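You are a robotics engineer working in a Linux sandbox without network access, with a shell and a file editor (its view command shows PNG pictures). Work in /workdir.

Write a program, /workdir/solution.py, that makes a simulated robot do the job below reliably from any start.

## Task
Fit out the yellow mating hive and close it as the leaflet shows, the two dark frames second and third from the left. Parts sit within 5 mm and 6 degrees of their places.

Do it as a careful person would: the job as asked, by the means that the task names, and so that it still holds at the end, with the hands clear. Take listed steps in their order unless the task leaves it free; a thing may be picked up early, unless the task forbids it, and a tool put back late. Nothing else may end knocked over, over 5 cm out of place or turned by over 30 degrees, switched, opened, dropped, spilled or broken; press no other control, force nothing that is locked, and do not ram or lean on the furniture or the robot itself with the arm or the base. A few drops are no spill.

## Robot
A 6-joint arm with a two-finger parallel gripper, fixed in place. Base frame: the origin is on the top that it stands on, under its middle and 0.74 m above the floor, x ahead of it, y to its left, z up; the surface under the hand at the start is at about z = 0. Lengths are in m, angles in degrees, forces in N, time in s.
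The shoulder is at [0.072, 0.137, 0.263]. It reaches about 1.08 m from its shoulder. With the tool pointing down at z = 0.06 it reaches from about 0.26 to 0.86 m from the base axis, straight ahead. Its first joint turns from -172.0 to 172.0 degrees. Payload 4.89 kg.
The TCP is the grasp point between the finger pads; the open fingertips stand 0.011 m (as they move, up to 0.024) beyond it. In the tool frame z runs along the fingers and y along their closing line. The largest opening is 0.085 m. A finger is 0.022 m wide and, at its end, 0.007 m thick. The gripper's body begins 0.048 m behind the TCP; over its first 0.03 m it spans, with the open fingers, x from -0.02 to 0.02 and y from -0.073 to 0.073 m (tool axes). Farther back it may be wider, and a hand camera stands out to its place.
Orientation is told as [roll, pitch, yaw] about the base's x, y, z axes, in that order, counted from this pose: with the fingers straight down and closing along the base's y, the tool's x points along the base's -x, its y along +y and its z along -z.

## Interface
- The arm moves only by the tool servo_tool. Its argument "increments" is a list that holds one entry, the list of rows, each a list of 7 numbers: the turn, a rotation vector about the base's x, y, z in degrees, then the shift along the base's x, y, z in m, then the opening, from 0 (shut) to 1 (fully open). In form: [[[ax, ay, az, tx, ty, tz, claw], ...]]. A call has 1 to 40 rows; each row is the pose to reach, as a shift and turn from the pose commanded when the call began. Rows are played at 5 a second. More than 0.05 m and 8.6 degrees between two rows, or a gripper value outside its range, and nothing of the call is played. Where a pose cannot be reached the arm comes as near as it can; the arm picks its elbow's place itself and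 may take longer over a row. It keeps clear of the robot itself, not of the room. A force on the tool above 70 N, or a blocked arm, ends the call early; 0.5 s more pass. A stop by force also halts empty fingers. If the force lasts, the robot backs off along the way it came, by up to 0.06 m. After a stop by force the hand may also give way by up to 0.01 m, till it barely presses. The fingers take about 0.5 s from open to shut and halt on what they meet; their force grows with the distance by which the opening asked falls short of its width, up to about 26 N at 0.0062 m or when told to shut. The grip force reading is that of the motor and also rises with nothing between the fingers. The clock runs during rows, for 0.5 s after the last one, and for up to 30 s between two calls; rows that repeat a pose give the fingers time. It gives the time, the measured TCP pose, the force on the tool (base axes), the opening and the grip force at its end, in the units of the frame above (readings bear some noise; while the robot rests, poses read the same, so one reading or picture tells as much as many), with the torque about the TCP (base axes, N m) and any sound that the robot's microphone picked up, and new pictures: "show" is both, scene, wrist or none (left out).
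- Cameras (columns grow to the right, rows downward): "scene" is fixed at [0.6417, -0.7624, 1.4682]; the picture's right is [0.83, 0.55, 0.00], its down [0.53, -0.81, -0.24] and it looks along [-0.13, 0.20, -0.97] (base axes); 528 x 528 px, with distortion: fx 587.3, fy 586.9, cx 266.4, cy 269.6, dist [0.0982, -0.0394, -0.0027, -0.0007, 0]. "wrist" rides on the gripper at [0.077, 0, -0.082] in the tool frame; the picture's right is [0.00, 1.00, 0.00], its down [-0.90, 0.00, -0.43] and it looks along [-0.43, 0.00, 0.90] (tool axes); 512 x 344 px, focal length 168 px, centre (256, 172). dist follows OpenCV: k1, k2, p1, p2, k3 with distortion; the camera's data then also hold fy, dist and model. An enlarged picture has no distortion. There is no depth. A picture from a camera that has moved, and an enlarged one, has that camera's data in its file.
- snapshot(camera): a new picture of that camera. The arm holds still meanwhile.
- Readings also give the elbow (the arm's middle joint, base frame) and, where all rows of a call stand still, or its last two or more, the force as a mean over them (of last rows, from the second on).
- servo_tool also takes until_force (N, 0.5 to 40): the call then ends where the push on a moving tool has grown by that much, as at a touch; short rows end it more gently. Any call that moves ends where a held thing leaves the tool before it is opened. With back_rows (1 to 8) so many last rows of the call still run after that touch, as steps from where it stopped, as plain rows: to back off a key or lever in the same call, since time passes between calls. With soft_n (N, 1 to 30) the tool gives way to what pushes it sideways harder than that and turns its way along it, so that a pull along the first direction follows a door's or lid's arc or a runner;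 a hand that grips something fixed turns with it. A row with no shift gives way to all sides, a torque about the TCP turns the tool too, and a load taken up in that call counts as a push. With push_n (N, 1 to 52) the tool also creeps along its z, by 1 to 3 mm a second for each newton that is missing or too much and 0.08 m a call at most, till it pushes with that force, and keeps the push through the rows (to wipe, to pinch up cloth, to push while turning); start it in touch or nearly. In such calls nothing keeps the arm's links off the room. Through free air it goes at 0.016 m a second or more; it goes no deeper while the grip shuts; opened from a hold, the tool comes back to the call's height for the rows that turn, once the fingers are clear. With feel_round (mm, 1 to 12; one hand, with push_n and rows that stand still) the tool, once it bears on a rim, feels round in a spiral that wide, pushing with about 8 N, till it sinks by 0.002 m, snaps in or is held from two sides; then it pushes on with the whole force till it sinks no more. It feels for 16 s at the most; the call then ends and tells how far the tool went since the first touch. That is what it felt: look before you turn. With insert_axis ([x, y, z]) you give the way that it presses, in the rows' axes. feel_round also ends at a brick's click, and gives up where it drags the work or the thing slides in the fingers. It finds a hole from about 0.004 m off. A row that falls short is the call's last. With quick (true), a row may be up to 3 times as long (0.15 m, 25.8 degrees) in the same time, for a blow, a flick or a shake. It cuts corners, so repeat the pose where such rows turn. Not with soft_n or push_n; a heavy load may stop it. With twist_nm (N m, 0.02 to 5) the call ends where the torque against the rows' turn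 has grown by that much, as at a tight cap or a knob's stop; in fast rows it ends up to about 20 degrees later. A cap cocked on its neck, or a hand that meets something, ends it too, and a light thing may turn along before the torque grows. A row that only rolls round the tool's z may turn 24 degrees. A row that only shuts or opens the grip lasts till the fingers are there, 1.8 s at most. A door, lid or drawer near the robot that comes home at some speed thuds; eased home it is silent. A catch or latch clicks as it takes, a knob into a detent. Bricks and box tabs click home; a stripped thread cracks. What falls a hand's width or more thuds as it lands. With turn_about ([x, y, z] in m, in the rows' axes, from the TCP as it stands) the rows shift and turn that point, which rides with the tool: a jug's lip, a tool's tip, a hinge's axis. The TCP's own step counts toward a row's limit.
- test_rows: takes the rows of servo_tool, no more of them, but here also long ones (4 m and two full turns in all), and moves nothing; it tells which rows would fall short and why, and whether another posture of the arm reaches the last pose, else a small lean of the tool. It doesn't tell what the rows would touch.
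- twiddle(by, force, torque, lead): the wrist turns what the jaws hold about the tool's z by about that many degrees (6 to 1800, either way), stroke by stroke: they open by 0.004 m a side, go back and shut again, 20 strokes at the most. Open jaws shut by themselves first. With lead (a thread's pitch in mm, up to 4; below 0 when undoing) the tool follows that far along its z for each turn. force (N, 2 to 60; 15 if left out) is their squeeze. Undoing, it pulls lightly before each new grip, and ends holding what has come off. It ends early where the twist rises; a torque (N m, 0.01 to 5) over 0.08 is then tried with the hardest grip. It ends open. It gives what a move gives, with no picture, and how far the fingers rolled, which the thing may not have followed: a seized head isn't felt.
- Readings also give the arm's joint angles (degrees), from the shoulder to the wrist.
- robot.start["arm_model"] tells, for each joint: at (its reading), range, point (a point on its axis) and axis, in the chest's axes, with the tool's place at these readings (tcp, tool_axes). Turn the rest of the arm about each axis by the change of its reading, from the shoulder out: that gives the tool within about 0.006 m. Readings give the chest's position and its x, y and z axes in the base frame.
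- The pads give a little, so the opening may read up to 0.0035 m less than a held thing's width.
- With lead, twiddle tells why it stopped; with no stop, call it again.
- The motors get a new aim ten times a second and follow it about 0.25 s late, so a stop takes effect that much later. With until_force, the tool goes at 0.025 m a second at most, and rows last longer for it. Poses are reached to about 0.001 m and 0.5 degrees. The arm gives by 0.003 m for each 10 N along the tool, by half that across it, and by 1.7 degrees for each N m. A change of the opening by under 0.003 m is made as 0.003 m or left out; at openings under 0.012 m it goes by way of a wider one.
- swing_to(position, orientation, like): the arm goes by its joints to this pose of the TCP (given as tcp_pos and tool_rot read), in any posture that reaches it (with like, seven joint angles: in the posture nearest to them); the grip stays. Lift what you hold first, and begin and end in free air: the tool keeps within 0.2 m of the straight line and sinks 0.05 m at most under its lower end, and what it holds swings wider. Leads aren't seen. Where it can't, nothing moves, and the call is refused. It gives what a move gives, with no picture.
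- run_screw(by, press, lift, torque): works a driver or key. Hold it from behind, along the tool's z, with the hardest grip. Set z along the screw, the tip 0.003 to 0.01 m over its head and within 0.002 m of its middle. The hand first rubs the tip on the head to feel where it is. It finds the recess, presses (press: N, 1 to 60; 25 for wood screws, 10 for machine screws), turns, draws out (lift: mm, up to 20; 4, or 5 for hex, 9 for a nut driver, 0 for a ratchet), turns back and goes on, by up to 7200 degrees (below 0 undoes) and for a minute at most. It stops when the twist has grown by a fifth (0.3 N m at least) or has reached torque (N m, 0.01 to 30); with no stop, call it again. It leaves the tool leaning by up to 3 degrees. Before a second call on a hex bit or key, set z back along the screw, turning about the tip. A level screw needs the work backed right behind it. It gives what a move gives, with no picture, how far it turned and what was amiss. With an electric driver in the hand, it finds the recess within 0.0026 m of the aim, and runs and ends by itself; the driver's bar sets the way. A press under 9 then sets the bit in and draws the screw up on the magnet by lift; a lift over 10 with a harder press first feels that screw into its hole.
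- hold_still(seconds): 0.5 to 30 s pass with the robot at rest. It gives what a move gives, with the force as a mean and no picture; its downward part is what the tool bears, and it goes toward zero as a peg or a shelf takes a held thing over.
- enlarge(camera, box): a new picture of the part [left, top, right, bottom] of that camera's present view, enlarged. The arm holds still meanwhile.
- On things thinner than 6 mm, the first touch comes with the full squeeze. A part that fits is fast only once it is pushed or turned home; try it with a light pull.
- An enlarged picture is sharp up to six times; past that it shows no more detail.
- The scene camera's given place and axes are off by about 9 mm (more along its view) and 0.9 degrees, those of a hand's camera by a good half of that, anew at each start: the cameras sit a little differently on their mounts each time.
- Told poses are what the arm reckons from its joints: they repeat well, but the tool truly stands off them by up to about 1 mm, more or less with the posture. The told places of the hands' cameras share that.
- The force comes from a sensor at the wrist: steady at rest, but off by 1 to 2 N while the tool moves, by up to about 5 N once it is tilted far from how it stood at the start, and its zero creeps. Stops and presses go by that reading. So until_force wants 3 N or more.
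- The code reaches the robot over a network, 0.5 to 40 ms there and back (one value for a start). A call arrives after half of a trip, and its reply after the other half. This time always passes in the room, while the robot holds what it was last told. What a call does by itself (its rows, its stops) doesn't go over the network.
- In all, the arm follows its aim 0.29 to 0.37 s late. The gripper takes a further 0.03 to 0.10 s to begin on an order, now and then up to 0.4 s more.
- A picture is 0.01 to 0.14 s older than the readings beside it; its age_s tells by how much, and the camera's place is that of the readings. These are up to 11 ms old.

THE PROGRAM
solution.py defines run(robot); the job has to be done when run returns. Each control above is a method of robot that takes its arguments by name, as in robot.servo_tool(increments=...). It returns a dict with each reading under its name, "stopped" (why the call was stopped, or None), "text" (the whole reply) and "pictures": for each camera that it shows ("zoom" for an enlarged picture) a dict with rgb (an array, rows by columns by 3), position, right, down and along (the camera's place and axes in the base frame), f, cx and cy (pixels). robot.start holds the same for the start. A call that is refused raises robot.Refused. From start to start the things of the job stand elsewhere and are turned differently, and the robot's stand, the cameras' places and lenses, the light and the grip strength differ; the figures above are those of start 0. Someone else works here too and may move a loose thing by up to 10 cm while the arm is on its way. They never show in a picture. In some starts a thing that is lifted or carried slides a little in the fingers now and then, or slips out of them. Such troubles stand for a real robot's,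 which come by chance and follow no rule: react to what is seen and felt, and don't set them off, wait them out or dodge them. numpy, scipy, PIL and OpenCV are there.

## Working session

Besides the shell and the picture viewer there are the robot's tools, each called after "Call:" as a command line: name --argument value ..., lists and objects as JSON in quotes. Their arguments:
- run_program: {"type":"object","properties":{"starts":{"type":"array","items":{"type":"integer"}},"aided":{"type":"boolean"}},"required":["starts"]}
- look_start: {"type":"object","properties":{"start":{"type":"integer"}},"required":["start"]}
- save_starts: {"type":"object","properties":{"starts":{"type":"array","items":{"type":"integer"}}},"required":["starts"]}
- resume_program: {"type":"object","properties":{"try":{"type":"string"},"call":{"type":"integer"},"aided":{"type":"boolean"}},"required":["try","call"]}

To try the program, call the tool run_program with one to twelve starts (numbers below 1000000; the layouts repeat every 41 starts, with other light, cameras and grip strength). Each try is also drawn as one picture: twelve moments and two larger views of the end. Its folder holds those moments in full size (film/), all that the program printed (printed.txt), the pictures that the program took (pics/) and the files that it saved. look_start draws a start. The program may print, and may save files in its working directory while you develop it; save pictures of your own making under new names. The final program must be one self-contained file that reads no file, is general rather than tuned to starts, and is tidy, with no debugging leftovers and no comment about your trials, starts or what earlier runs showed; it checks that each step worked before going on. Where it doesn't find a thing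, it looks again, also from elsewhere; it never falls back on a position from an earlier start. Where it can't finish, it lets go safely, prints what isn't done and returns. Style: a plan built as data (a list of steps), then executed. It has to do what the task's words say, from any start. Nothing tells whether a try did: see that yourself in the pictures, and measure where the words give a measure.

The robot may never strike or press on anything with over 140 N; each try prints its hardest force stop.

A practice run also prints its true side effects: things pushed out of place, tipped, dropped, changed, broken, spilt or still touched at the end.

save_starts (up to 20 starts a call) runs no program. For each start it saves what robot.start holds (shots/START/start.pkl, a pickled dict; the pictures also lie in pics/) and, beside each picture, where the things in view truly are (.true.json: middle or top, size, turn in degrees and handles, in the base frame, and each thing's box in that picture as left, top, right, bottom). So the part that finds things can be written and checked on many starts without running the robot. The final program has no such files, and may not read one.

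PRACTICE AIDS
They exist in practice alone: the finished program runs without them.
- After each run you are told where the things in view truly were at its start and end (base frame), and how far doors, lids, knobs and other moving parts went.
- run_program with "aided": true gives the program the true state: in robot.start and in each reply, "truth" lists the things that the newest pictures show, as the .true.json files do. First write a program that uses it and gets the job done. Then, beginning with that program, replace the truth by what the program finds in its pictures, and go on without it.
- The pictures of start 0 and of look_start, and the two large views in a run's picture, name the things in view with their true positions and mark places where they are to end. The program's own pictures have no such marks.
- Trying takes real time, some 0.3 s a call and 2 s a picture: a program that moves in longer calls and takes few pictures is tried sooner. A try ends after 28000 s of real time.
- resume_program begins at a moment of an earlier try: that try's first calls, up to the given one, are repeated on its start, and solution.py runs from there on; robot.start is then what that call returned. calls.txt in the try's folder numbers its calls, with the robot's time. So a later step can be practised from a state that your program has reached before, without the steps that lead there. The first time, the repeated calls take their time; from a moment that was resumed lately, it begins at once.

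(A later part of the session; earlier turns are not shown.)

```bash
cd /workdir && cat src/g_arm.py src/h_bench.py src/i_things.py
```

```text
# ---------------------------------------------------------------- the arm

HUB = np.array([0.06, 0.0, 0.263])
UPPER_ARM, FOREARM, SIDE_STEP, WRIST_STEP, TOOL_LENGTH = 0.425, 0.392, 0.134, 0.1, 0.242
JOINT_LIMITS = np.array([(-165, 165), (-28, 105), (16, 158), (-55, 260), (20, 160), (-170, 170)]).T
POST_TURN = -95  # beyond this turn of the base, the arm comes near the post on its stand
FELL_SHORT = "out of reach"
DOWN = turn("y", 180)
CAMERA_IN_TOOL = shift(0.077, 0, -0.082) @ turn("y", -25.5) @ turn("z", 90)


def arm_frames(joints):
    """The frames of the shoulder, elbow, wrist, wrist centre and tool."""
    shoulder = shift(*HUB) @ turn("z", joints[0])
    elbow = shoulder @ turn("y", joints[1]) @ shift(z=UPPER_ARM)
    wrist = elbow @ turn("y", joints[2]) @ shift(z=FOREARM) @ turn("y", -joints[3])
    centre = wrist @ shift(WRIST_STEP, SIDE_STEP)
    tool = centre @ turn("x", 90 - joints[4]) @ turn("z", -joints[5]) @ DOWN @ shift(z=TOOL_LENGTH)
    return shoulder, elbow, wrist, centre, tool


def tool_pose(joints):
    return arm_frames(joints)[-1]


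def joints_for(tool):
    """The joint angles that give this pose of the tool, or None."""
    centre = tool[:3, 3] - TOOL_LENGTH * tool[:3, 2] - HUB
    radius = np.hypot(*centre[:2])
    if radius < SIDE_STEP + 0.05:
        return None
    base = heading(centre) - np.degrees(np.arcsin(SIDE_STEP / radius))
    axes = turn("z", -base) @ tool @ DOWN
    pitch, lean, roll = np.arctan2(axes[0, 2], axes[2, 2]), -np.arcsin(axes[1, 2]), np.arctan2(axes[1, 0], axes[1, 1])
    out = np.sqrt(radius ** 2 - SIDE_STEP ** 2) - WRIST_STEP * np.cos(pitch)
    up = centre[2] + WRIST_STEP * np.sin(pitch)
    bend = np.arccos(np.clip((out ** 2 + up ** 2 - UPPER_ARM ** 2 - FOREARM ** 2) / (2 * UPPER_ARM * FOREARM), -1, 1))
    lift = np.arctan2(out, up) - np.arctan2(FOREARM * np.sin(bend), UPPER_ARM + FOREARM * np.cos(bend))
    joints = np.array([base, *np.degrees([lift, bend, lift + bend - pitch, np.pi / 2 - lean, -roll])])
    return joints if ((joints > JOINT_LIMITS[0]) & (joints < JOINT_LIMITS[1])).all() else None


def limbs(joints):
    """The arm as capsules (end, end, radius): shoulder, upper arm, elbow, forearm (two) and wrist (three)."""
    shoulder, elbow, wrist, centre, tool = arm_frames(joints)
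    forearm = elbow @ turn("y", joints[2])
    ends = [(shoulder, (0, 0.06, 0), shoulder, (0, 0.158, 0), 0.064),
            (shoulder, (0, 0.138, 0), elbow, (0, 0.138, 0), 0.062),
            (elbow, (0, 0.138, 0), elbow, (0, 0.007, 0), 0.082),
            (elbow, (0, 0.007, 0), wrist, (0, 0.007, 0), 0.05),
            (forearm, (0, 0.007, FOREARM - 0.1), forearm, (0, 0.007, FOREARM - 0.035), 0.074),
            (wrist, (0, -0.035, 0), wrist, (0, 0.15, 0), 0.048),
            (centre, (-0.12, 0, 0), centre, (0.02, 0, 0), 0.05),
            (tool, (0, 0, -0.27), tool, (0, 0, -0.17), 0.05)]
    return [(apply(a, at_a), apply(b, at_b), radius) for a, at_a, b, at_b, radius in ends]


def upright(joints):
    """Joint angles with the same turn of base and wrist, and the hand high over the table."""
    return np.array([joints[0], 0, 80, 80, 90, joints[5]])


def raised(joints, carried, height):
    """Joint angles at which the hand and its load are at least that high: straight up, where the arm reaches."""
    tool = tool_pose(joints)
    lack = max(0.0, height - min(apply(tool @ pose, shape.corners)[:, 2].min() for shape, pose in carried))
    above = joints_for(shift(z=lack) @ tool)
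    if above is not None and np.abs(above - joints).max() < 60:
        return above
    return joints - np.array([0, 1, 0, 1, 0, 0]) * np.degrees(lack / np.hypot(*(tool[:2, 3] - HUB[:2])))


def climb(joints, carried, height):
    return [joints] + [raised(joints, carried, level) for level in np.arange(height, 0, -0.04)[::-1]]


def capsule_gap(points, start, end, radius):
    run = end - start
    along = np.clip((points - start) @ run / (run @ run), 0, 1)
    return np.sqrt(((points - start - along[:, None] * run) ** 2).sum(1).min()) - radius


class Room:
    """The (shape, pose) bodies that are to be kept clear of, with the table and the robot's stand."""

    ENOUGH = 0.03

    def __init__(self, bodies):
        self.bodies, self.sweeps = list(bodies) + FIXTURES, {}
        self.wires = [apply(pose, shape.wire) for shape, pose in self.bodies]
        self.lows, self.highs = (np.array([end(wire, axis=0) for wire in self.wires]) for end in (np.min, np.max))

    def near(self, points, reach):
        return np.flatnonzero(((points.min(0) - reach < self.highs) & (points.max(0) + reach > self.lows)).all(1))

    def gap_to(self, shape, pose, enough=ENOUGH, table=True):
        corners = apply(pose, shape.corners)
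        gaps = [gap(shape, pose, *self.bodies[i], enough) for i in self.near(corners, enough)]
        return min(gaps + [enough] + [corners[:, 2].min()] * table)

    def gap_to_arm(self, joints, carried=()):
        """The clearance of the limbs beyond the shoulder from the bodies, each other and what the wrist carries."""
        tool, capsules = tool_pose(joints), limbs(joints)
        least = min(self.ENOUGH, capsule_gap(np.linspace(*capsules[-2][:2], 8), *capsules[1]) - 0.057)
        for number, (start, end, radius) in enumerate(capsules[1:]):
            wires = [self.wires[i] for i in self.near(np.array([start, end]), radius + self.ENOUGH)
                     if number > 0 or self.bodies[i][0] is not STAND]
            wires += [apply(tool @ pose, shape.wire[::3]) for shape, pose in carried if number in (0, 2)]
            gaps = [capsule_gap(wire, start, end, radius) for wire in wires]
            least = min(least, min(start[2], end[2]) - radius, *gaps)
        return least

    def gap_to_shoulder(self, base):
        if base not in self.sweeps:
            shoulder = limbs([base, 0, 90, 90, 90, 0])[0]
            self.sweeps[base] = min([self.ENOUGH] + [capsule_gap(wire, *shoulder) for wire in self.wires[:-1]])
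        return self.sweeps[base]

    def lets_turn(self, start, goal):
        """Whether the base can turn from one angle to the other without its shoulder sweeping anything."""
        least = min(-0.007, self.gap_to_shoulder(round(start)) - 0.0005)
        return all(self.gap_to_shoulder(round(base)) > least for base in np.linspace(start, goal, int(abs(goal - start) / 4) + 2))

    def clearance(self, joints, carried):
        """The clearance of the whole robot; that of the big limbs counts threefold."""
        tool = tool_pose(joints)
        return min([3 * self.gap_to_arm(joints, carried)] + [self.gap_to(shape, tool @ pose) for shape, pose in carried])

    def route(self, start, goal, carried):
        """Joint angles to pass through on a free way from start to goal, or None. Long ways pass over the parts."""
        short = np.linalg.norm((tool_pose(start) - tool_pose(goal))[:3, 3]) < 0.06
        halves = [[climb(end, carried, height) for end in (start, goal)]
                  for height in (0.0, 0.125, 0.15, 0.19, 0.24, 0.31) if height or short]
        halves += [[climb(end, carried, height) + [upright(end)] for end in (start, goal)] for height in (0.0, 0.15)]
        if min(start[0], goal[0]) < POST_TURN:
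            halves += [[half + [[max(half[-1][0], POST_TURN), *half[-1][1:]]] for half in pair] for pair in halves]
        ways = [up + down[::-1] for up, down in halves]
        at_ends = min(self.clearance(end, carried) for end in (start, goal))
        for margin in (min(0.02, at_ends - 0.003), min(0.008, at_ends - 0.005)):
            for way in ways if self.lets_turn(start[0], goal[0]) else ():
                legs = zip(np.array(way), np.array(way[1:]))
                steps = np.vstack([start, *(np.linspace(a, b, int(np.ceil(np.abs(b - a).max() / 3)) + 1)[1:] for a, b in legs)])
                if all(self.clearance(joints, carried) > margin for joints in steps):
                    return steps
        return None


class Arm:
    """Moves the robot and keeps its latest readings."""

    def __init__(self, robot):
        self.robot, self.opening = robot, FULL_OPENING
        self.note(robot.start)

    def note(self, reply):
        self.reply, self.width = reply, reply["grip_width"]
        self.pose = shift(*reply["tcp_pos"])
        self.pose[:3, :3] = Rotation.from_euler("xyz", reply["tool_rot"], degrees=True).as_matrix() @ DOWN[:3, :3]
        self.joints = np.delete(reply["joint angles"], 2)
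        return reply.get("stopped")

    def play(self, poses, **guards):
        """Pass through the poses, one a row. Tells why the robot stopped on the way, if it did."""
        origin, rows = self.pose, []
        for number, pose in enumerate(poses, 1):
            rows.append([*rotation_between(origin, pose), *(pose - origin)[:3, 3], self.opening / FULL_OPENING])
            if len(rows) == 40 or np.linalg.norm(rows[-1][:3]) > 150 or number == len(poses):
                stopped = self.note(self.robot.servo_tool(increments=[np.array(rows).tolist()], **guards))
                if stopped:
                    return stopped
                if FELL_SHORT in self.reply["text"] and np.linalg.norm((self.pose - pose)[:3, 3]) > 0.003:
                    return FELL_SHORT
                origin, rows = pose, []
        return None

    def follow(self, poses, speed, **guards):
        """Go along a chain of poses, easing in and out."""
        poses = [self.pose] + list(poses)
        lengths = [max(np.linalg.norm((b - a)[:3, 3]), np.linalg.norm(rotation_between(a, b)) / 200, 1e-6)
                   for a, b in zip(poses, poses[1:])]
        marks = np.concatenate([[0], np.cumsum(lengths)])
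        count = int(marks[-1] / (speed * 0.2)) + (3 if speed > 0.03 else 1)
        paces = np.minimum(np.minimum(np.arange(1, count + 1), np.arange(count, 0, -1)), 3 if speed > 0.03 else 1)
        at = np.minimum(marks[-1] * np.cumsum(paces) / paces.sum(), marks[-1])
        rows = np.tile(np.eye(4), (count, 1, 1))
        rows[:, :3, :3] = Slerp(marks, Rotation.from_matrix(np.array(poses)[:, :3, :3]))(at).as_matrix()
        rows[:, :3, 3] = np.column_stack([np.interp(at, marks, np.array(poses)[:, axis, 3]) for axis in range(3)])
        return self.play([*rows, rows[-1]], **guards)

    def move(self, pose, speed=0.08, **guards):
        return self.follow([pose], speed, **guards)

    def swing(self, steps, speed=0.17):
        """Pass through these joint angles. Tells whether the arm reached them all."""
        stopped = self.follow([tool_pose(joints) for joints in steps[1:]] or [self.pose], speed)
        if stopped not in (None, FELL_SHORT):
            raise Trouble(f"the arm was stopped on its way ({stopped})")
        return not stopped

    def set_fingers(self, opening):
        self.opening = float(np.clip(opening, 0, FULL_OPENING))
        return self.play([self.pose] * 3)

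    def straighten_wrist(self):
        """Bring the wrist to the posture that joints_for plans with, in short swings that leave the base alone."""
        if self.joints[4] > 0:
            return
        for joints in np.linspace(self.joints, joints_for(self.pose), 6)[1:]:
            pose = tool_pose(joints)
            orientation = Rotation.from_matrix((pose @ DOWN)[:3, :3]).as_euler("xyz", degrees=True)
            self.note(self.robot.swing_to(position=pose[:3, 3].tolist(), orientation=orientation.tolist(),
                                          like=np.insert(joints, 2, 0).tolist()))


# ---------------------------------------------------------------- getting about and taking pictures

class Bench:
    """The robot at its table, and what it knows of the things there."""

    def __init__(self, robot):
        self.robot, self.arm, self.camera = robot, Arm(robot), Camera(robot.start["pictures"]["wrist"])
        self.things = [Thing(name) for name, kind in KINDS.items() for _ in range(kind.count)]
        self.hive, self.leaflet = self.first("hive"), self.first("leaflet")
        self.load, self.load_pose, self.load_width = None, None, None
        self.leaflet_home, self.wide_views = None, []

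    def first(self, name):
        return next(thing for thing in self.things if thing.name == name)

    def known(self):
        return [thing for thing in self.things if thing.pose is not None]

    def loose(self):
        """The parts that are still to go into the hive."""
        return [thing for thing in self.known() if thing.seat is None and thing.name not in FURNISHINGS]

    def riders(self, thing):
        """What moves with a thing: with the hive, the parts that are seated in it."""
        return [other for other in self.things if thing is self.hive and other.seat is not None]

    def settle(self, thing, pose):
        thing.pose = pose
        for rider in self.riders(thing):
            rider.pose = pose @ rider.seat

    def seat(self, thing):
        """Count a part as belonging to the hive from now on."""
        thing.seat = inverse(self.hive.pose) @ thing.pose
        self.hive.looks = joined([(self.hive.looks, np.eye(4)), (thing.shape, thing.seat)])

    def bodies(self, *without):
        return [(thing.shape, thing.pose) for thing in self.known() if thing is not self.load and thing not in without]

    def carried(self):
        """The hand and its load, in the tool's frame."""
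        if self.load is None:
            return [(hand(self.arm.opening), np.eye(4))]
        return [(hand(max(self.arm.width, 0)), np.eye(4)), (self.load.shape, self.load_pose)]

    def travel(self, joints):
        """Go to these joint angles if there is a free way."""
        steps = Room(self.bodies()).route(self.arm.joints, joints, self.carried())
        return steps is not None and self.arm.swing(steps, 0.13 if self.load else 0.2)

    def picture(self, points=None):
        """A picture from where the hand is, enlarged on the points as far as they fit in."""
        size, zoom = self.camera.size, 1
        if points is not None:
            local = apply(inverse(self.arm.pose @ CAMERA_IN_TOOL @ twist(self.camera.correction)), points)
            pixels = size / 2 + self.camera.focal * local[:, :2] / local[:, 2:].clip(0.01)
            low, high = pixels.min(0).clip(0, size), pixels.max(0).clip(0, size)
            zoom = min(5, (size / (high - low + 16)).min())
        if zoom < 1.15:
            picture = self.robot.snapshot(camera="wrist")["pictures"]["wrist"]
        else:
            corner = ((low + high - size / zoom) / 2).clip(0, size - size / zoom)
            frame = [int(value) for value in (*corner, *(corner + size / zoom))]
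            picture = self.robot.enlarge(camera="wrist", box=frame)["pictures"]["zoom"]
        robot = FIXTURES + [(UPPER_LIMB, arm_frames(self.arm.joints)[1])]
        return View(picture, self.camera, [(shape, self.arm.pose @ pose) for shape, pose in self.carried()] + robot)

    def overlook(self, reach, height, target):
        """A wide picture of the target from high up, taken without turning the arm's base."""
        centre = shift(*apply(shift(*HUB) @ turn("z", self.arm.joints[0]), (reach, SIDE_STEP, height)))
        options = []
        for yaw, pitch in itertools.product(range(0, 360, 15), range(-40, 51, 10)):
            tool = centre @ turn("z", yaw) @ turn("y", pitch) @ DOWN @ shift(z=TOOL_LENGTH)
            joints, eye = joints_for(tool), tool @ CAMERA_IN_TOOL @ turn("x", 15)
            if joints is not None and joints[1] < 30:
                miss = angle_between(eye[:3, 2], target - eye[:3, 3])
                options.append((miss + 0.03 * np.abs(joints - self.arm.joints).max(), joints))
        self.arm.swing(np.linspace(self.arm.joints, min(options, key=lambda option: option[0])[1], 60), 0.2)
        return self.picture()

    def look_at(self, points, count, subject=(), earlier=()):
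        """Pictures of the points from as different sides as can be reached."""
        centre = (points.min(0) + points.max(0)) / 2
        nearest = 0.22 + 0.7 * np.linalg.norm(points - centre, axis=1).max()
        probes = centre + 0.4 * (points[::max(1, len(points) // 8)] - centre)
        others, room, options = self.bodies(*subject), Room(self.bodies()), []
        for azimuth, lean, far in itertools.product(range(0, 360, 30), (15, 33), (1, 1.4, 1.9)):
            stand = shift(*centre) @ turn("z", azimuth) @ turn("x", 180 + lean) @ shift(z=-nearest * far)
            hidden = 1 - unhidden(probes, stand[:3, 3], others).mean()
            for roll in range(0, 360, 45):
                eye = stand @ turn("z", roll) @ turn("x", -10)
                joints = joints_for(eye @ inverse(CAMERA_IN_TOOL))
                if joints is not None:
                    options.append((0.8 * far + 3 * hidden + max(0, angle_between(tool_pose(joints)[:3, 2], (0, 0, -1)) - 30) / 30,
                                    eye, joints))
        views = []
        for _ in range(count):
            eyes = [view.pose for view in [*earlier, *views]]

            def cost(option):
                alike = sum(1.5 * np.exp(-(angle_between(option[1][:3, 3] - centre, eye[:3, 3] - centre) / 35) ** 2)
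                            + 0.6 * np.exp(-(angle_between(option[1][:3, 1], eye[:3, 1]) / 60) ** 2) for eye in eyes)
                return option[0] + alike + np.abs((option[2] - self.arm.joints) * [2, 1, 1, 1, 1, 1]).max() / 300

            free = (joints for _, _, joints in sorted(options, key=cost)
                    if room.clearance(joints, self.carried()) > 0.025 and room.lets_turn(self.arm.joints[0], joints[0]))
            if any(self.travel(joints) for joints in itertools.islice(free, 12)):
                views.append(self.picture(points))
        return views


# ---------------------------------------------------------------- the things, and where to hold them

Grip = namedtuple("Grip", "pose width cost")
LEANS = (0, -12, 12, -22, 22, -32, 32)
ALL_ROUND = tuple(range(-180, 180, 15))


def grips(point, across, width, depths, leans=LEANS, cost=0.0, slant=0):
    """Grips that close along the heading `across`, with the fingertips `depths` past the point (mm).

    The tool leans about its closing line; the first of the depths costs least.
    """
    frame = shift(*np.multiply(point, MM)) @ turn("z", across - 90) @ turn("x", slant) @ DOWN
    return [Grip(frame @ turn("y", lean) @ shift(z=depth * MM - fingertip(width * MM)) @ turn("z", side), width * MM,
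                 cost + 0.6 * rank)
            for (rank, depth), lean, side in itertools.product(enumerate(depths), leans, (0, 180))]


def round_grips(top, width, depths):
    return [grip for across in range(0, 180, 15) for grip in grips((0, 0, top), across, width, depths)]


def bar_grips(top, width):
    """Grips on a frame's top bar; those from which the camera sees the frame's foot cost least."""
    return [grip._replace(cost=grip.cost + (grip.pose[2, 0] > -0.15)) for y in (0, -25, 25)
            for grip in grips((0, y, top), 0, width, (11, 8, 6), cost=abs(y) / 20)]


HANDLE_LEANS = LEANS + (-42, 42)
SLIDE_GRIPS = (grips((0, -18, 43), 0, 15, (6, 3), range(-100, 101, 10))
               + [grip for z in (40, 47, 28) for grip in grips((0, -2.4, z), 0, 50, (7, 4), ALL_ROUND, cost=0.5)])
UPRIGHT = (np.eye(4),)
FALLEN = tuple(turn(axis, tilt) for axis in "xy" for tilt in (-90, -55, -25, 25, 55, 90)) + (turn("x", 180),)
HIVE_LIFT = 0.001
FURNISHINGS = ("hive", "basin", "leaflet", "parts board", "frame rack")
HANGING = ("excluder", "pale frame", "dark frame")

# `turns`: in how many positions about its upright axis it is alike; `plain`: the quality of a good match;
# `near`: the thing it is first looked for by; `floor`: the height it is likely to rest at.
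Kind = namedtuple("Kind", "shape count turns plain near floor grips attitudes", defaults=((), UPRIGHT))
KINDS = {
    "hive": Kind(HIVE, 1, 1, 0.36, None, HIVE_LIFT),
    "leaflet": Kind(LEAFLET, 1, 1, 0.48, None, 0.0, grips((0, 54.7, 264.6), 90, 3.3, (30,), (0, -20, 20), slant=-30)),
    "basin": Kind(BASIN, 1, 2, 0.35, None, 0.0),
    "roof": Kind(ROOF, 1, 2, 0.6, None, 0.008, grips((0, 0, 62), 90, 18, (13, 11, 9))),
    "crown board": Kind(CROWN, 1, 1, 0.55, None, 0.008, grips((2, 0, 22), 90, 16, (12, 10, 8), HANDLE_LEANS)
                        + grips((7, 0, 22), 0, 54, (12, 10, 8), HANDLE_LEANS, cost=1.0)),
    "parts board": Kind(TRAY, 1, 1, 0.45, "crown board", 0.0),
    "feeder": Kind(FEEDER, 1, 2, 0.58, "parts board", 0.008, grips((0, 0, 96), 90, 10, (22, 14))),
    "candy block": Kind(CANDY, 2, 2, 0.62, "parts board", 0.006, grips((0, 0, 89.7), 0, 28.4, (9, 7))),
    "queen cage": Kind(CAGE, 1, 12, 0.6, "parts board", 0.006, round_grips(58, 22, (11, 9))),
    "entrance slide": Kind(SLIDE, 1, 1, 0.6, "parts board", 0.006, SLIDE_GRIPS,
                           tuple(turn("x", tilt) for tilt in (0, 30, 55, -90, 180))),
    "cork": Kind(CORK, 1, 12, 0.6, "parts board", 0.006, round_grips(21, 32, (12, 10, 7))),
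    "excluder": Kind(EXCLUDER, 1, 2, 0.52, "roof", 0.010, bar_grips(94, 12)),
    "frame rack": Kind(RACK, 1, 1, 0.35, "excluder", 0.0),
    "pale frame": Kind(PALE_FRAME, 3, 2, 0.44, "frame rack", 0.016, bar_grips(88, 16)),
    "dark frame": Kind(DARK_FRAME, 2, 2, 0.32, "frame rack", 0.016, bar_grips(88, 16)),
}


class Thing:
    """One thing on the table. Its pose is None while it is not found; once seated it rides with the hive."""

    def __init__(self, name):
        self.name, self.kind, self.shape = name, KINDS[name], KINDS[name].shape
        self.looks, self.pose, self.seat, self.tried_grips = self.shape, None, None, []

    @property
    def middle(self):
        return apply(self.pose, self.shape.middle)

    def corners(self, margin=0.0):
        """The corners of a box round the thing."""
        return apply(self.pose, list(itertools.product(*zip(self.shape.low - margin, self.shape.high + margin))))

    def twins(self, pose):
        return [pose @ turn("z", 360 * k / self.kind.turns) for k in range(self.kind.turns)]

    def error(self, pose):
        """How far it is from a pose: a distance and an angle."""
        turned = min(np.linalg.norm(rotation_between(self.pose, twin)) for twin in self.twins(pose))
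        angle = angle_between(self.pose[:3, 2], pose[:3, 2]) if self.kind.turns > 2 else turned
        return np.linalg.norm(self.middle - apply(pose, self.shape.middle)), angle
```

```bash
cd /workdir && cat src/j_find.py src/k_choose.py
```

```text
# ---------------------------------------------------------------- finding the things

SURE, FAIR = 0.8, 0.55
TABLE_QUARTERS = [(0.3, 0.3, 0.1), (0.7, 0.2, 0.0), (0.7, -0.25, 0.0), (0.3, -0.3, 0.0)]


def best_of(matches):
    return max(matches, key=lambda match: match.quality, default=Match(None, 0.0))


def preferred(likely, unlikely, factor):
    """The likely match, unless the other is better by that factor."""
    return unlikely if unlikely.quality > factor * likely.quality else likely


def judge(bench, thing, pose, views, reach, level=False):
    """Fit a thing from a first guess. A good match has a quality near 1; wrong colours lower it."""
    shape = thing.looks
    others = bench.bodies(thing, *bench.riders(thing))
    if thing.name in FURNISHINGS or thing.seat is not None or len(views) < 2:
        lift, tilt = 0.3, 0.1
    elif level:
        middle = apply(pose, shape.middle)
        lift, tilt, pose = 3, 0.02, shift(*middle) @ turn("z", heading(pose[:3, 0])) @ shift(*-shape.middle)
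    else:
        lift, tilt = 3, 10 if shape is SLIDE or angle_between(pose[:3, 2], UP) > 4 else 1.5
    match = fit(shape, pose, views, (reach / MM, reach / MM, lift, tilt, tilt, 8), reach, others)
    return Match(match.pose, match.quality / thing.kind.plain * min(1, cover(shape, match.pose, views, others) / 0.55))


def seek(bench, thing, views, centre, span, attitudes):
    """The best match of a thing within `span` of `centre`."""
    filled = bench.riders(thing)
    most = 4 + 2 * thing.kind.count + len(attitudes) + 4 * (span > 0.4)
    guesses = [guess for shape in [thing.looks] + [SHEET] * (thing is bench.leaflet)
               for guess in search(shape, attitudes, views, centre, span, thing.kind.floor, most)
               if not filled or angle_between(guess[:3, 0], thing.pose[:3, 0]) < 90]
    solid = [body for body in bench.bodies(thing) if thing is not bench.hive and body[0] not in (TRAY, RACK, CROWN)]

    def trial(guess):
        pose, quality = judge(bench, thing, guess, views, np.clip(thing.shape.radius / 8, 0.006, 0.02))
        return Match(pose, min(quality, 1) * 0.4 if any(overlap(thing.shape, pose, *body) for body in solid) else quality)

    matches = sorted(map(trial, guesses), key=lambda match: -match.quality)
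    flips = (0, 180) if thing.kind.turns == 1 and not filled else (0,)
    return best_of(matches + [trial(match.pose @ turn("z", flip)) for match in matches[:2] for flip in flips])


def recognise(bench, thing, views, centre=None, span=0.13, attitudes=None):
    """Find a thing in the views, where it was or within `span` of `centre`. Tells whether it was found."""
    if not views:
        return False
    match = best_of([] if thing.pose is None else [judge(bench, thing, thing.pose, views, 0.005)])
    if match.quality < SURE:
        other = seek(bench, thing, views, thing.middle if centre is None else centre, span,
                     attitudes or thing.kind.attitudes)
        match = preferred(match, other, 1.15 if match.quality > FAIR else 1)
    if match.quality < FAIR:
        return False
    if thing.shape is SLIDE:
        match = best_of([match] + [judge(bench, thing, match.pose @ mirror, views, 0.003) for mirror in thing.kind.mirrors])
    elif 0.3 < angle_between(match.pose[:3, 2], UP) < 8:
        match = preferred(judge(bench, thing, match.pose, views, 0.004, level=True), match, 1.15)
    bench.settle(thing, match.pose)
    return True


def find_rack(bench, views):
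    """Place the rack, which is hard to see, by the things that hang in it."""
    rack, hung = bench.first("frame rack"), [thing for thing in bench.known() if thing.name in HANGING]
    rack.pose = None
    guesses = [shift(*thing.middle[:2]) @ turn("z", heading(thing.pose[:3, 0]) + side) @ shift(-notch * MM)
               for thing in hung[:1] for side in (0, 180) for notch in RACK_NOTCHES]
    held = [sum(abs(apply(inverse(guess), thing.middle)[0]) < 0.125 for thing in hung) for guess in guesses]
    rack.pose = best_of([judge(bench, rack, guess, views, 0.003)
                         for guess, count in zip(guesses, held) if count == max(held)]).pose


def spot_in_table(bench, thing, views):
    """Search the views for a thing by its neighbour, or else all over the table."""
    neighbour = bench.first(thing.kind.near) if thing.kind.near else None
    if thing.shape is RACK:
        find_rack(bench, views)
    elif neighbour not in bench.known() or not recognise(bench, thing, views, neighbour.middle, 0.3):
        recognise(bench, thing, views, (0.5, 0.0), 0.65)


def area(centre, span):
    return np.array(list(itertools.product(*((middle - span, middle + span) for middle in centre[:2]), (0, 0.1))))


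def locate(bench, thing, count=2):
    """Look at a thing closely. If it is not where it was, look round there, and then all over the table."""
    subject = [thing, *bench.riders(thing)]
    attitudes = thing.kind.attitudes + FALLEN * (thing.name not in FURNISHINGS)
    start = next((one.middle for one in (thing, bench.first(thing.kind.near or "hive")) if one.pose is not None), None)
    for centre, span, extra in ((start, 0, 0), (start, 0.14, 1), (start, 0.28, 1), ((0.55, 0.0), 0.5, 2)):
        if centre is None or (thing.pose is None and not span):
            continue
        if span:
            views = bench.look_at(area(centre, span), count + extra, subject)
            if not recognise(bench, thing, views, centre, span + 0.08, attitudes):
                continue
        for _ in range(2):
            before = thing.middle
            views = bench.look_at(thing.corners(0.015), count + extra, subject)
            if not recognise(bench, thing, views, attitudes=attitudes if span else None):
                break
            if np.linalg.norm(thing.middle - before) < 0.02:
                return views
    raise Trouble(f"the {thing.name} was not found")


def look_round(bench, thing):
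    """See anew where the hive is, and the loose parts beside a thing."""
    locate(bench, bench.hive)
    beside = [other for other in bench.loose() if other is not thing and np.linalg.norm(other.middle - thing.middle) < 0.16]
    if beside:
        views = bench.look_at(np.vstack([other.corners(0.02) for other in beside]), 3, beside)
        for other in beside:
            if not recognise(bench, other, views):
                locate(bench, other)


def calibrate(bench, views=()):
    """Learn how the camera sits on its mount: from the open finger pads, and from views of the hive."""
    blend = copy.copy(bench.wide_views[0])
    blend.rgb, blend.blurs = np.median([view.rgb for view in bench.wide_views], axis=0), {}
    (_, tool), *blend.foreground = blend.foreground
    for reach in (0.008, 0.003):
        bench.camera.certainty = Camera.AS_MOUNTED
        fit(OPEN_PADS, tool, [blend], [0.05] * 6, reach, calibrate=True)
    if views:
        pose = shift(z=HIVE_LIFT - bench.hive.pose[2, 3]) @ bench.hive.pose
        match = fit(HIVE, pose, views, (10, 10, 0.3, 0.05, 0.05, 4), 0.006, bench.bodies(bench.hive), calibrate=True)
        bench.settle(bench.hive, match.pose)


def survey(bench):
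    """Look over the table from high up. The base stays still, as its shoulder might sweep the leaflet."""
    arm = bench.arm
    ready = arm.pose.copy()
    ready[:3, 3] = apply(shift(*HUB) @ turn("z", arm.joints[0]), (0.42, SIDE_STEP, 0.21))
    arm.move(ready, 0.15)
    arm.straighten_wrist()
    for stations in (((0.40, 0.6), (0.58, 0.45)), ((0.5, 0.55), (0.3, 0.5))):
        for order, station in zip((1, -1), stations):
            bench.wide_views += [bench.overlook(*station, np.array(target)) for target in TABLE_QUARTERS[::order]]
        spot_things(bench)
        if bench.hive.pose is not None and bench.leaflet.pose is not None:
            return
    if bench.hive.pose is None:
        locate(bench, bench.hive)


def spot_things(bench):
    """Find in the wide views what shows in them; the frames are left for a closer look."""
    bench.camera.balance(bench.wide_views)
    calibrate(bench)
    for thing in bench.things:
        if thing.pose is None and thing.name not in ("dark frame", "pale frame"):
            spot_in_table(bench, thing, bench.wide_views)
        if thing is bench.hive and thing.pose is not None:
            calibrate(bench, bench.wide_views)


def take_stock(bench):
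    """Look closely at the hive and at both boards."""
    views = bench.look_at(bench.hive.corners(0.02), 4, [bench.hive])
    if not recognise(bench, bench.hive, views):
        views = locate(bench, bench.hive, 4)
    bench.camera.balance(views + bench.wide_views)
    calibrate(bench, views + bench.wide_views[::2])
    for names in (("crown board", "parts board", "feeder", "candy block", "queen cage", "entrance slide", "cork"),
                  ("roof", "excluder", "frame rack", "pale frame", "dark frame")):
        group = [thing for name in names for thing in bench.things if thing.name == name]
        known = [thing.corners(0.03) for thing in group if thing.pose is not None and thing.shape is not TRAY]
        views = bench.look_at(np.vstack(known), 3, group) if known else []
        for thing in group:
            if thing.pose is None or thing.shape is RACK or not recognise(bench, thing, views):
                thing.pose = None
                spot_in_table(bench, thing, views)
    for thing in bench.things:
        if thing.pose is None and thing.name not in FURNISHINGS:
            locate(bench, thing)
    find_rack(bench, views + bench.wide_views)


# ---------------------------------------------------------------- choosing grips and places

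STAND_OFF, LET_GO, DROP_COST = 0.065, 0.0045, 300
Transfer = namedtuple("Transfer", "cost grip opening rise spot drop")


class Spot(namedtuple("Spot", "base pose way fall", defaults=(0,))):
    """A place for a part in the frame of the `base` thing, or on the table.

    `way` leads there, in mm from it. Where the hand has no room, the part may be let go `fall` mm above it.
    """

    def poses(self, drop=0.0):
        frame = np.eye(4) if self.base is None else self.base.pose
        return [frame @ shift(*np.multiply(offset, MM)) @ self.pose for offset in (*self.way, (0, 0, drop / MM))]


def at(x, y, z, yaw=0):
    return shift(x * MM, y * MM, z * MM) @ turn("z", yaw)


def tightness(clearance):
    return 0.5 * max(0.0, 0.007 / clearance - 1) if clearance > 0.0008 else np.inf


def slant_cost(tool):
    return (angle_between(tool[:3, 2], (0, 0, -1)) / 40) ** 1.5


def backed_off(tool):
    return [tool @ shift(z=-distance) for distance in (0, 0.008, 0.02, 0.04, STAND_OFF)]


def hand_gap(room, opening, tools):
    return min(room.gap_to(hand(opening), tool, 0.007) for tool in tools)


def within_reach(bench, room, tools):
    joints = [joints_for(tool) for tool in tools]
    return (all(angles is not None for angles in joints) and np.ptp(joints, axis=0).max() < 90
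            and all(room.gap_to_arm(angles, [(hand(0.04), np.eye(4))]) > 0.002 for angles in joints)
            and room.lets_turn(bench.arm.joints[0], joints[0][0]))


def fits_round(shape, grip, opening):
    """Whether the fingers, this far open, get to their place without touching the part."""
    return all(gap(hand(opening), tool, shape, np.eye(4), 0.002) > 0.0007 for tool in backed_off(grip.pose)[:4])


def pick_cost(bench, room, shape, pose, grip, rise):
    """What it costs to take a part with this grip, and how far to open for it."""
    tool = pose @ grip.pose
    lifted = [shift(z=rise * share) @ tool for share in (0, 0.3, 1)]
    if not within_reach(bench, room, [tool, backed_off(tool)[-1], lifted[-1]]) or not fits_round(shape, grip, grip.width + 0.003):
        return np.inf, None
    shut = hand_gap(room, grip.width, lifted)
    options = []
    for play in (0.012, 0.007, 0.004, 0.0025) if shut > 0.0008 else ():
        opening = grip.width + 2 * play
        if fits_round(shape, grip, opening):
            options.append((tightness(min(shut, hand_gap(room, opening, backed_off(tool)))) + tightness(play), opening))
            if options[-1][0] == 0:
                break
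    return min(options, default=(np.inf, None))


def place_cost(bench, room, grip, spot):
    """What it costs to set a part down with this grip, and how far above its place to let go."""
    tools = [pose @ grip.pose for pose in spot.poses()]
    if not within_reach(bench, room, [tools[-1], tools[0], backed_off(tools[-1])[-1]]):
        return np.inf, None
    options = []
    for drop in MM * np.arange(0, spot.fall + 1, 2):
        if options and min(options)[0] < DROP_COST * drop:
            break
        tools = [pose @ grip.pose for pose in spot.poses(drop)]
        way = [*tools, *(shift(z=height) @ tools[-1] for height in (0.01, 0.025))]
        clearance = min(hand_gap(room, grip.width, way), hand_gap(room, grip.width + LET_GO, backed_off(tools[-1])) + 0.002)
        options.append((tightness(clearance) + DROP_COST * drop, drop))
    return min(options)


def best_transfer(bench, thing, pose, spots, without=(), limit=12.0):
    """The cheapest way to carry a thing from a pose to one of the spots with one grip, or None."""
    room = Room(bench.bodies(thing, *without))
    rise = next((rise for rise in (0.03, 0.06) if thing.name not in HANGING
                 and room.gap_to(thing.shape, shift(z=rise) @ pose) > 0.012), 0.11)
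    spots = [spot._replace(pose=twin) for spot in spots for twin in thing.twins(spot.pose)]
    options = []
    for number, grip in enumerate(thing.kind.grips):
        start = joints_for(pose @ grip.pose)
        for spot in spots if start is not None else ():
            tool = spot.poses()[-1] @ grip.pose
            end = joints_for(tool)
            if end is not None:
                cost = grip.cost + slant_cost(pose @ grip.pose) + slant_cost(tool) + np.abs(end - start).max() / 500
                cost += sum(angle_between(pose[:3, :3] @ grip.pose[:3, 2], way) < 6 for way in thing.tried_grips)
                options.append((cost + max(abs(start[5]), abs(end[5]), 140) / 30 - 140 / 30, number, spot))
    best, picks = None, {}
    for cost, number, spot in sorted(options, key=lambda option: option[0]):
        grip = thing.kind.grips[number]
        if cost > limit:
            break
        if number not in picks:
            picks[number] = pick_cost(bench, room, thing.shape, pose, grip, rise)
        if cost + picks[number][0] < limit:
            placing, drop = place_cost(bench, room, grip, spot)
            if cost + picks[number][0] + placing < limit:
                best = Transfer(cost + picks[number][0] + placing, grip, picks[number][1], rise, spot, drop)
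                limit = 0.8 * best.cost - 0.1
    return best


def free_spots(bench, thing, attitudes=UPRIGHT, count=4):
    """Places on the table or a board with room all round, the roomiest and handiest first."""
    bodies = bench.bodies(thing)
    table = Delaunay(np.vstack([apply(pose, shape.corners)[:, :2] for shape, pose in bodies]))
    grid = np.mgrid[-0.2:1.1:0.02, -0.8:0.8:0.02, 1:2].transpose(1, 2, 3, 0)[:, :, 0]
    points = grid.reshape(-1, 3)
    heights = np.max([np.zeros(len(points))] + [1 - shape.cast(apply(inverse(pose), points), np.tile(-pose[2, :3], (len(points), 1)))[0]
                                                for shape, pose in bodies + FIXTURES], axis=0)
    heights[table.find_simplex(points[:, :2]) < 0] = 1
    heights = heights.reshape(grid.shape[:2])
    footprint = np.hypot(*(thing.shape.high - thing.shape.low)[:2]) / 2
    flat = sum(0.02 * distance_transform_edt(np.abs(heights - level) < 0.004) for level in (0.0, 0.008))
    room = 0.02 * distance_transform_edt(heights < 0.012)
    score = np.where(flat > footprint + 0.015, np.minimum(room - footprint, 0.08), -1)
    score = score - 0.1 * np.abs(np.linalg.norm(grid[..., :2] - HUB[:2], axis=2) - 0.55)
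    spots = []
    for _ in range(count):
        i, j = np.unravel_index(score.argmax(), score.shape)
        if score[i, j] > -0.5:
            spots += [Spot(None, shift(*grid[i, j, :2], heights[i, j]) @ turn("z", yaw) @ resting(thing.shape, attitude), [(0, 0, 25)], 2)
                      for attitude in attitudes for yaw in range(0, 360 // thing.kind.turns, 45)]
        score[max(0, i - 4):i + 5, max(0, j - 4):j + 5] = -1
    return spots


def rests(bench, thing):
    """Places to set a part down at, in order to take it with another grip."""
    if thing.shape is not SLIDE:
        return free_spots(bench, thing)
    hooked_on_walls = [Spot(bench.hive, at(75, y, SPACER_Z - 34.3, yaw), [(0, away, 46), (0, 0, 12)])
                       for y, yaw, away in ((68.4, 0, 4), (-68.4, 180, -4), (46.1, 180, -4), (-46.1, 0, 4))]
    return hooked_on_walls + free_spots(bench, thing, [turn("x", 56)], 2)


def next_transfer(bench, thing, spot):
    """What to carry next, and how, to get the thing to the spot: itself, maybe by way of a rest, or what blocks it."""
    best = best_transfer(bench, thing, thing.pose, [spot])
    cost = best.cost if best else 20
    for rest in rests(bench, thing) if cost > 7 else ():
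        second = best_transfer(bench, thing, rest.poses()[-1], [spot], limit=min(10, cost - 2))
        first = second and best_transfer(bench, thing, thing.pose, [rest], limit=min(12, cost - second.cost - 1))
        if first:
            best, cost = first, first.cost + second.cost
            if cost < 9:
                break
    if best:
        return thing, best
    places = thing.middle, spot.poses()[-1][:3, 3]
    loose = [other for other in bench.loose() if other is not thing]
    for other in sorted(loose, key=lambda other: other.shape.distance(apply(inverse(other.pose), places)).min())[:3]:
        if best_transfer(bench, thing, thing.pose, [spot, *rests(bench, thing)[:8]], [other]):
            aside = best_transfer(bench, other, other.pose, free_spots(bench, other))
            if aside:
                return other, aside
    raise Trouble(f"no way was found to take the {thing.name}")
```

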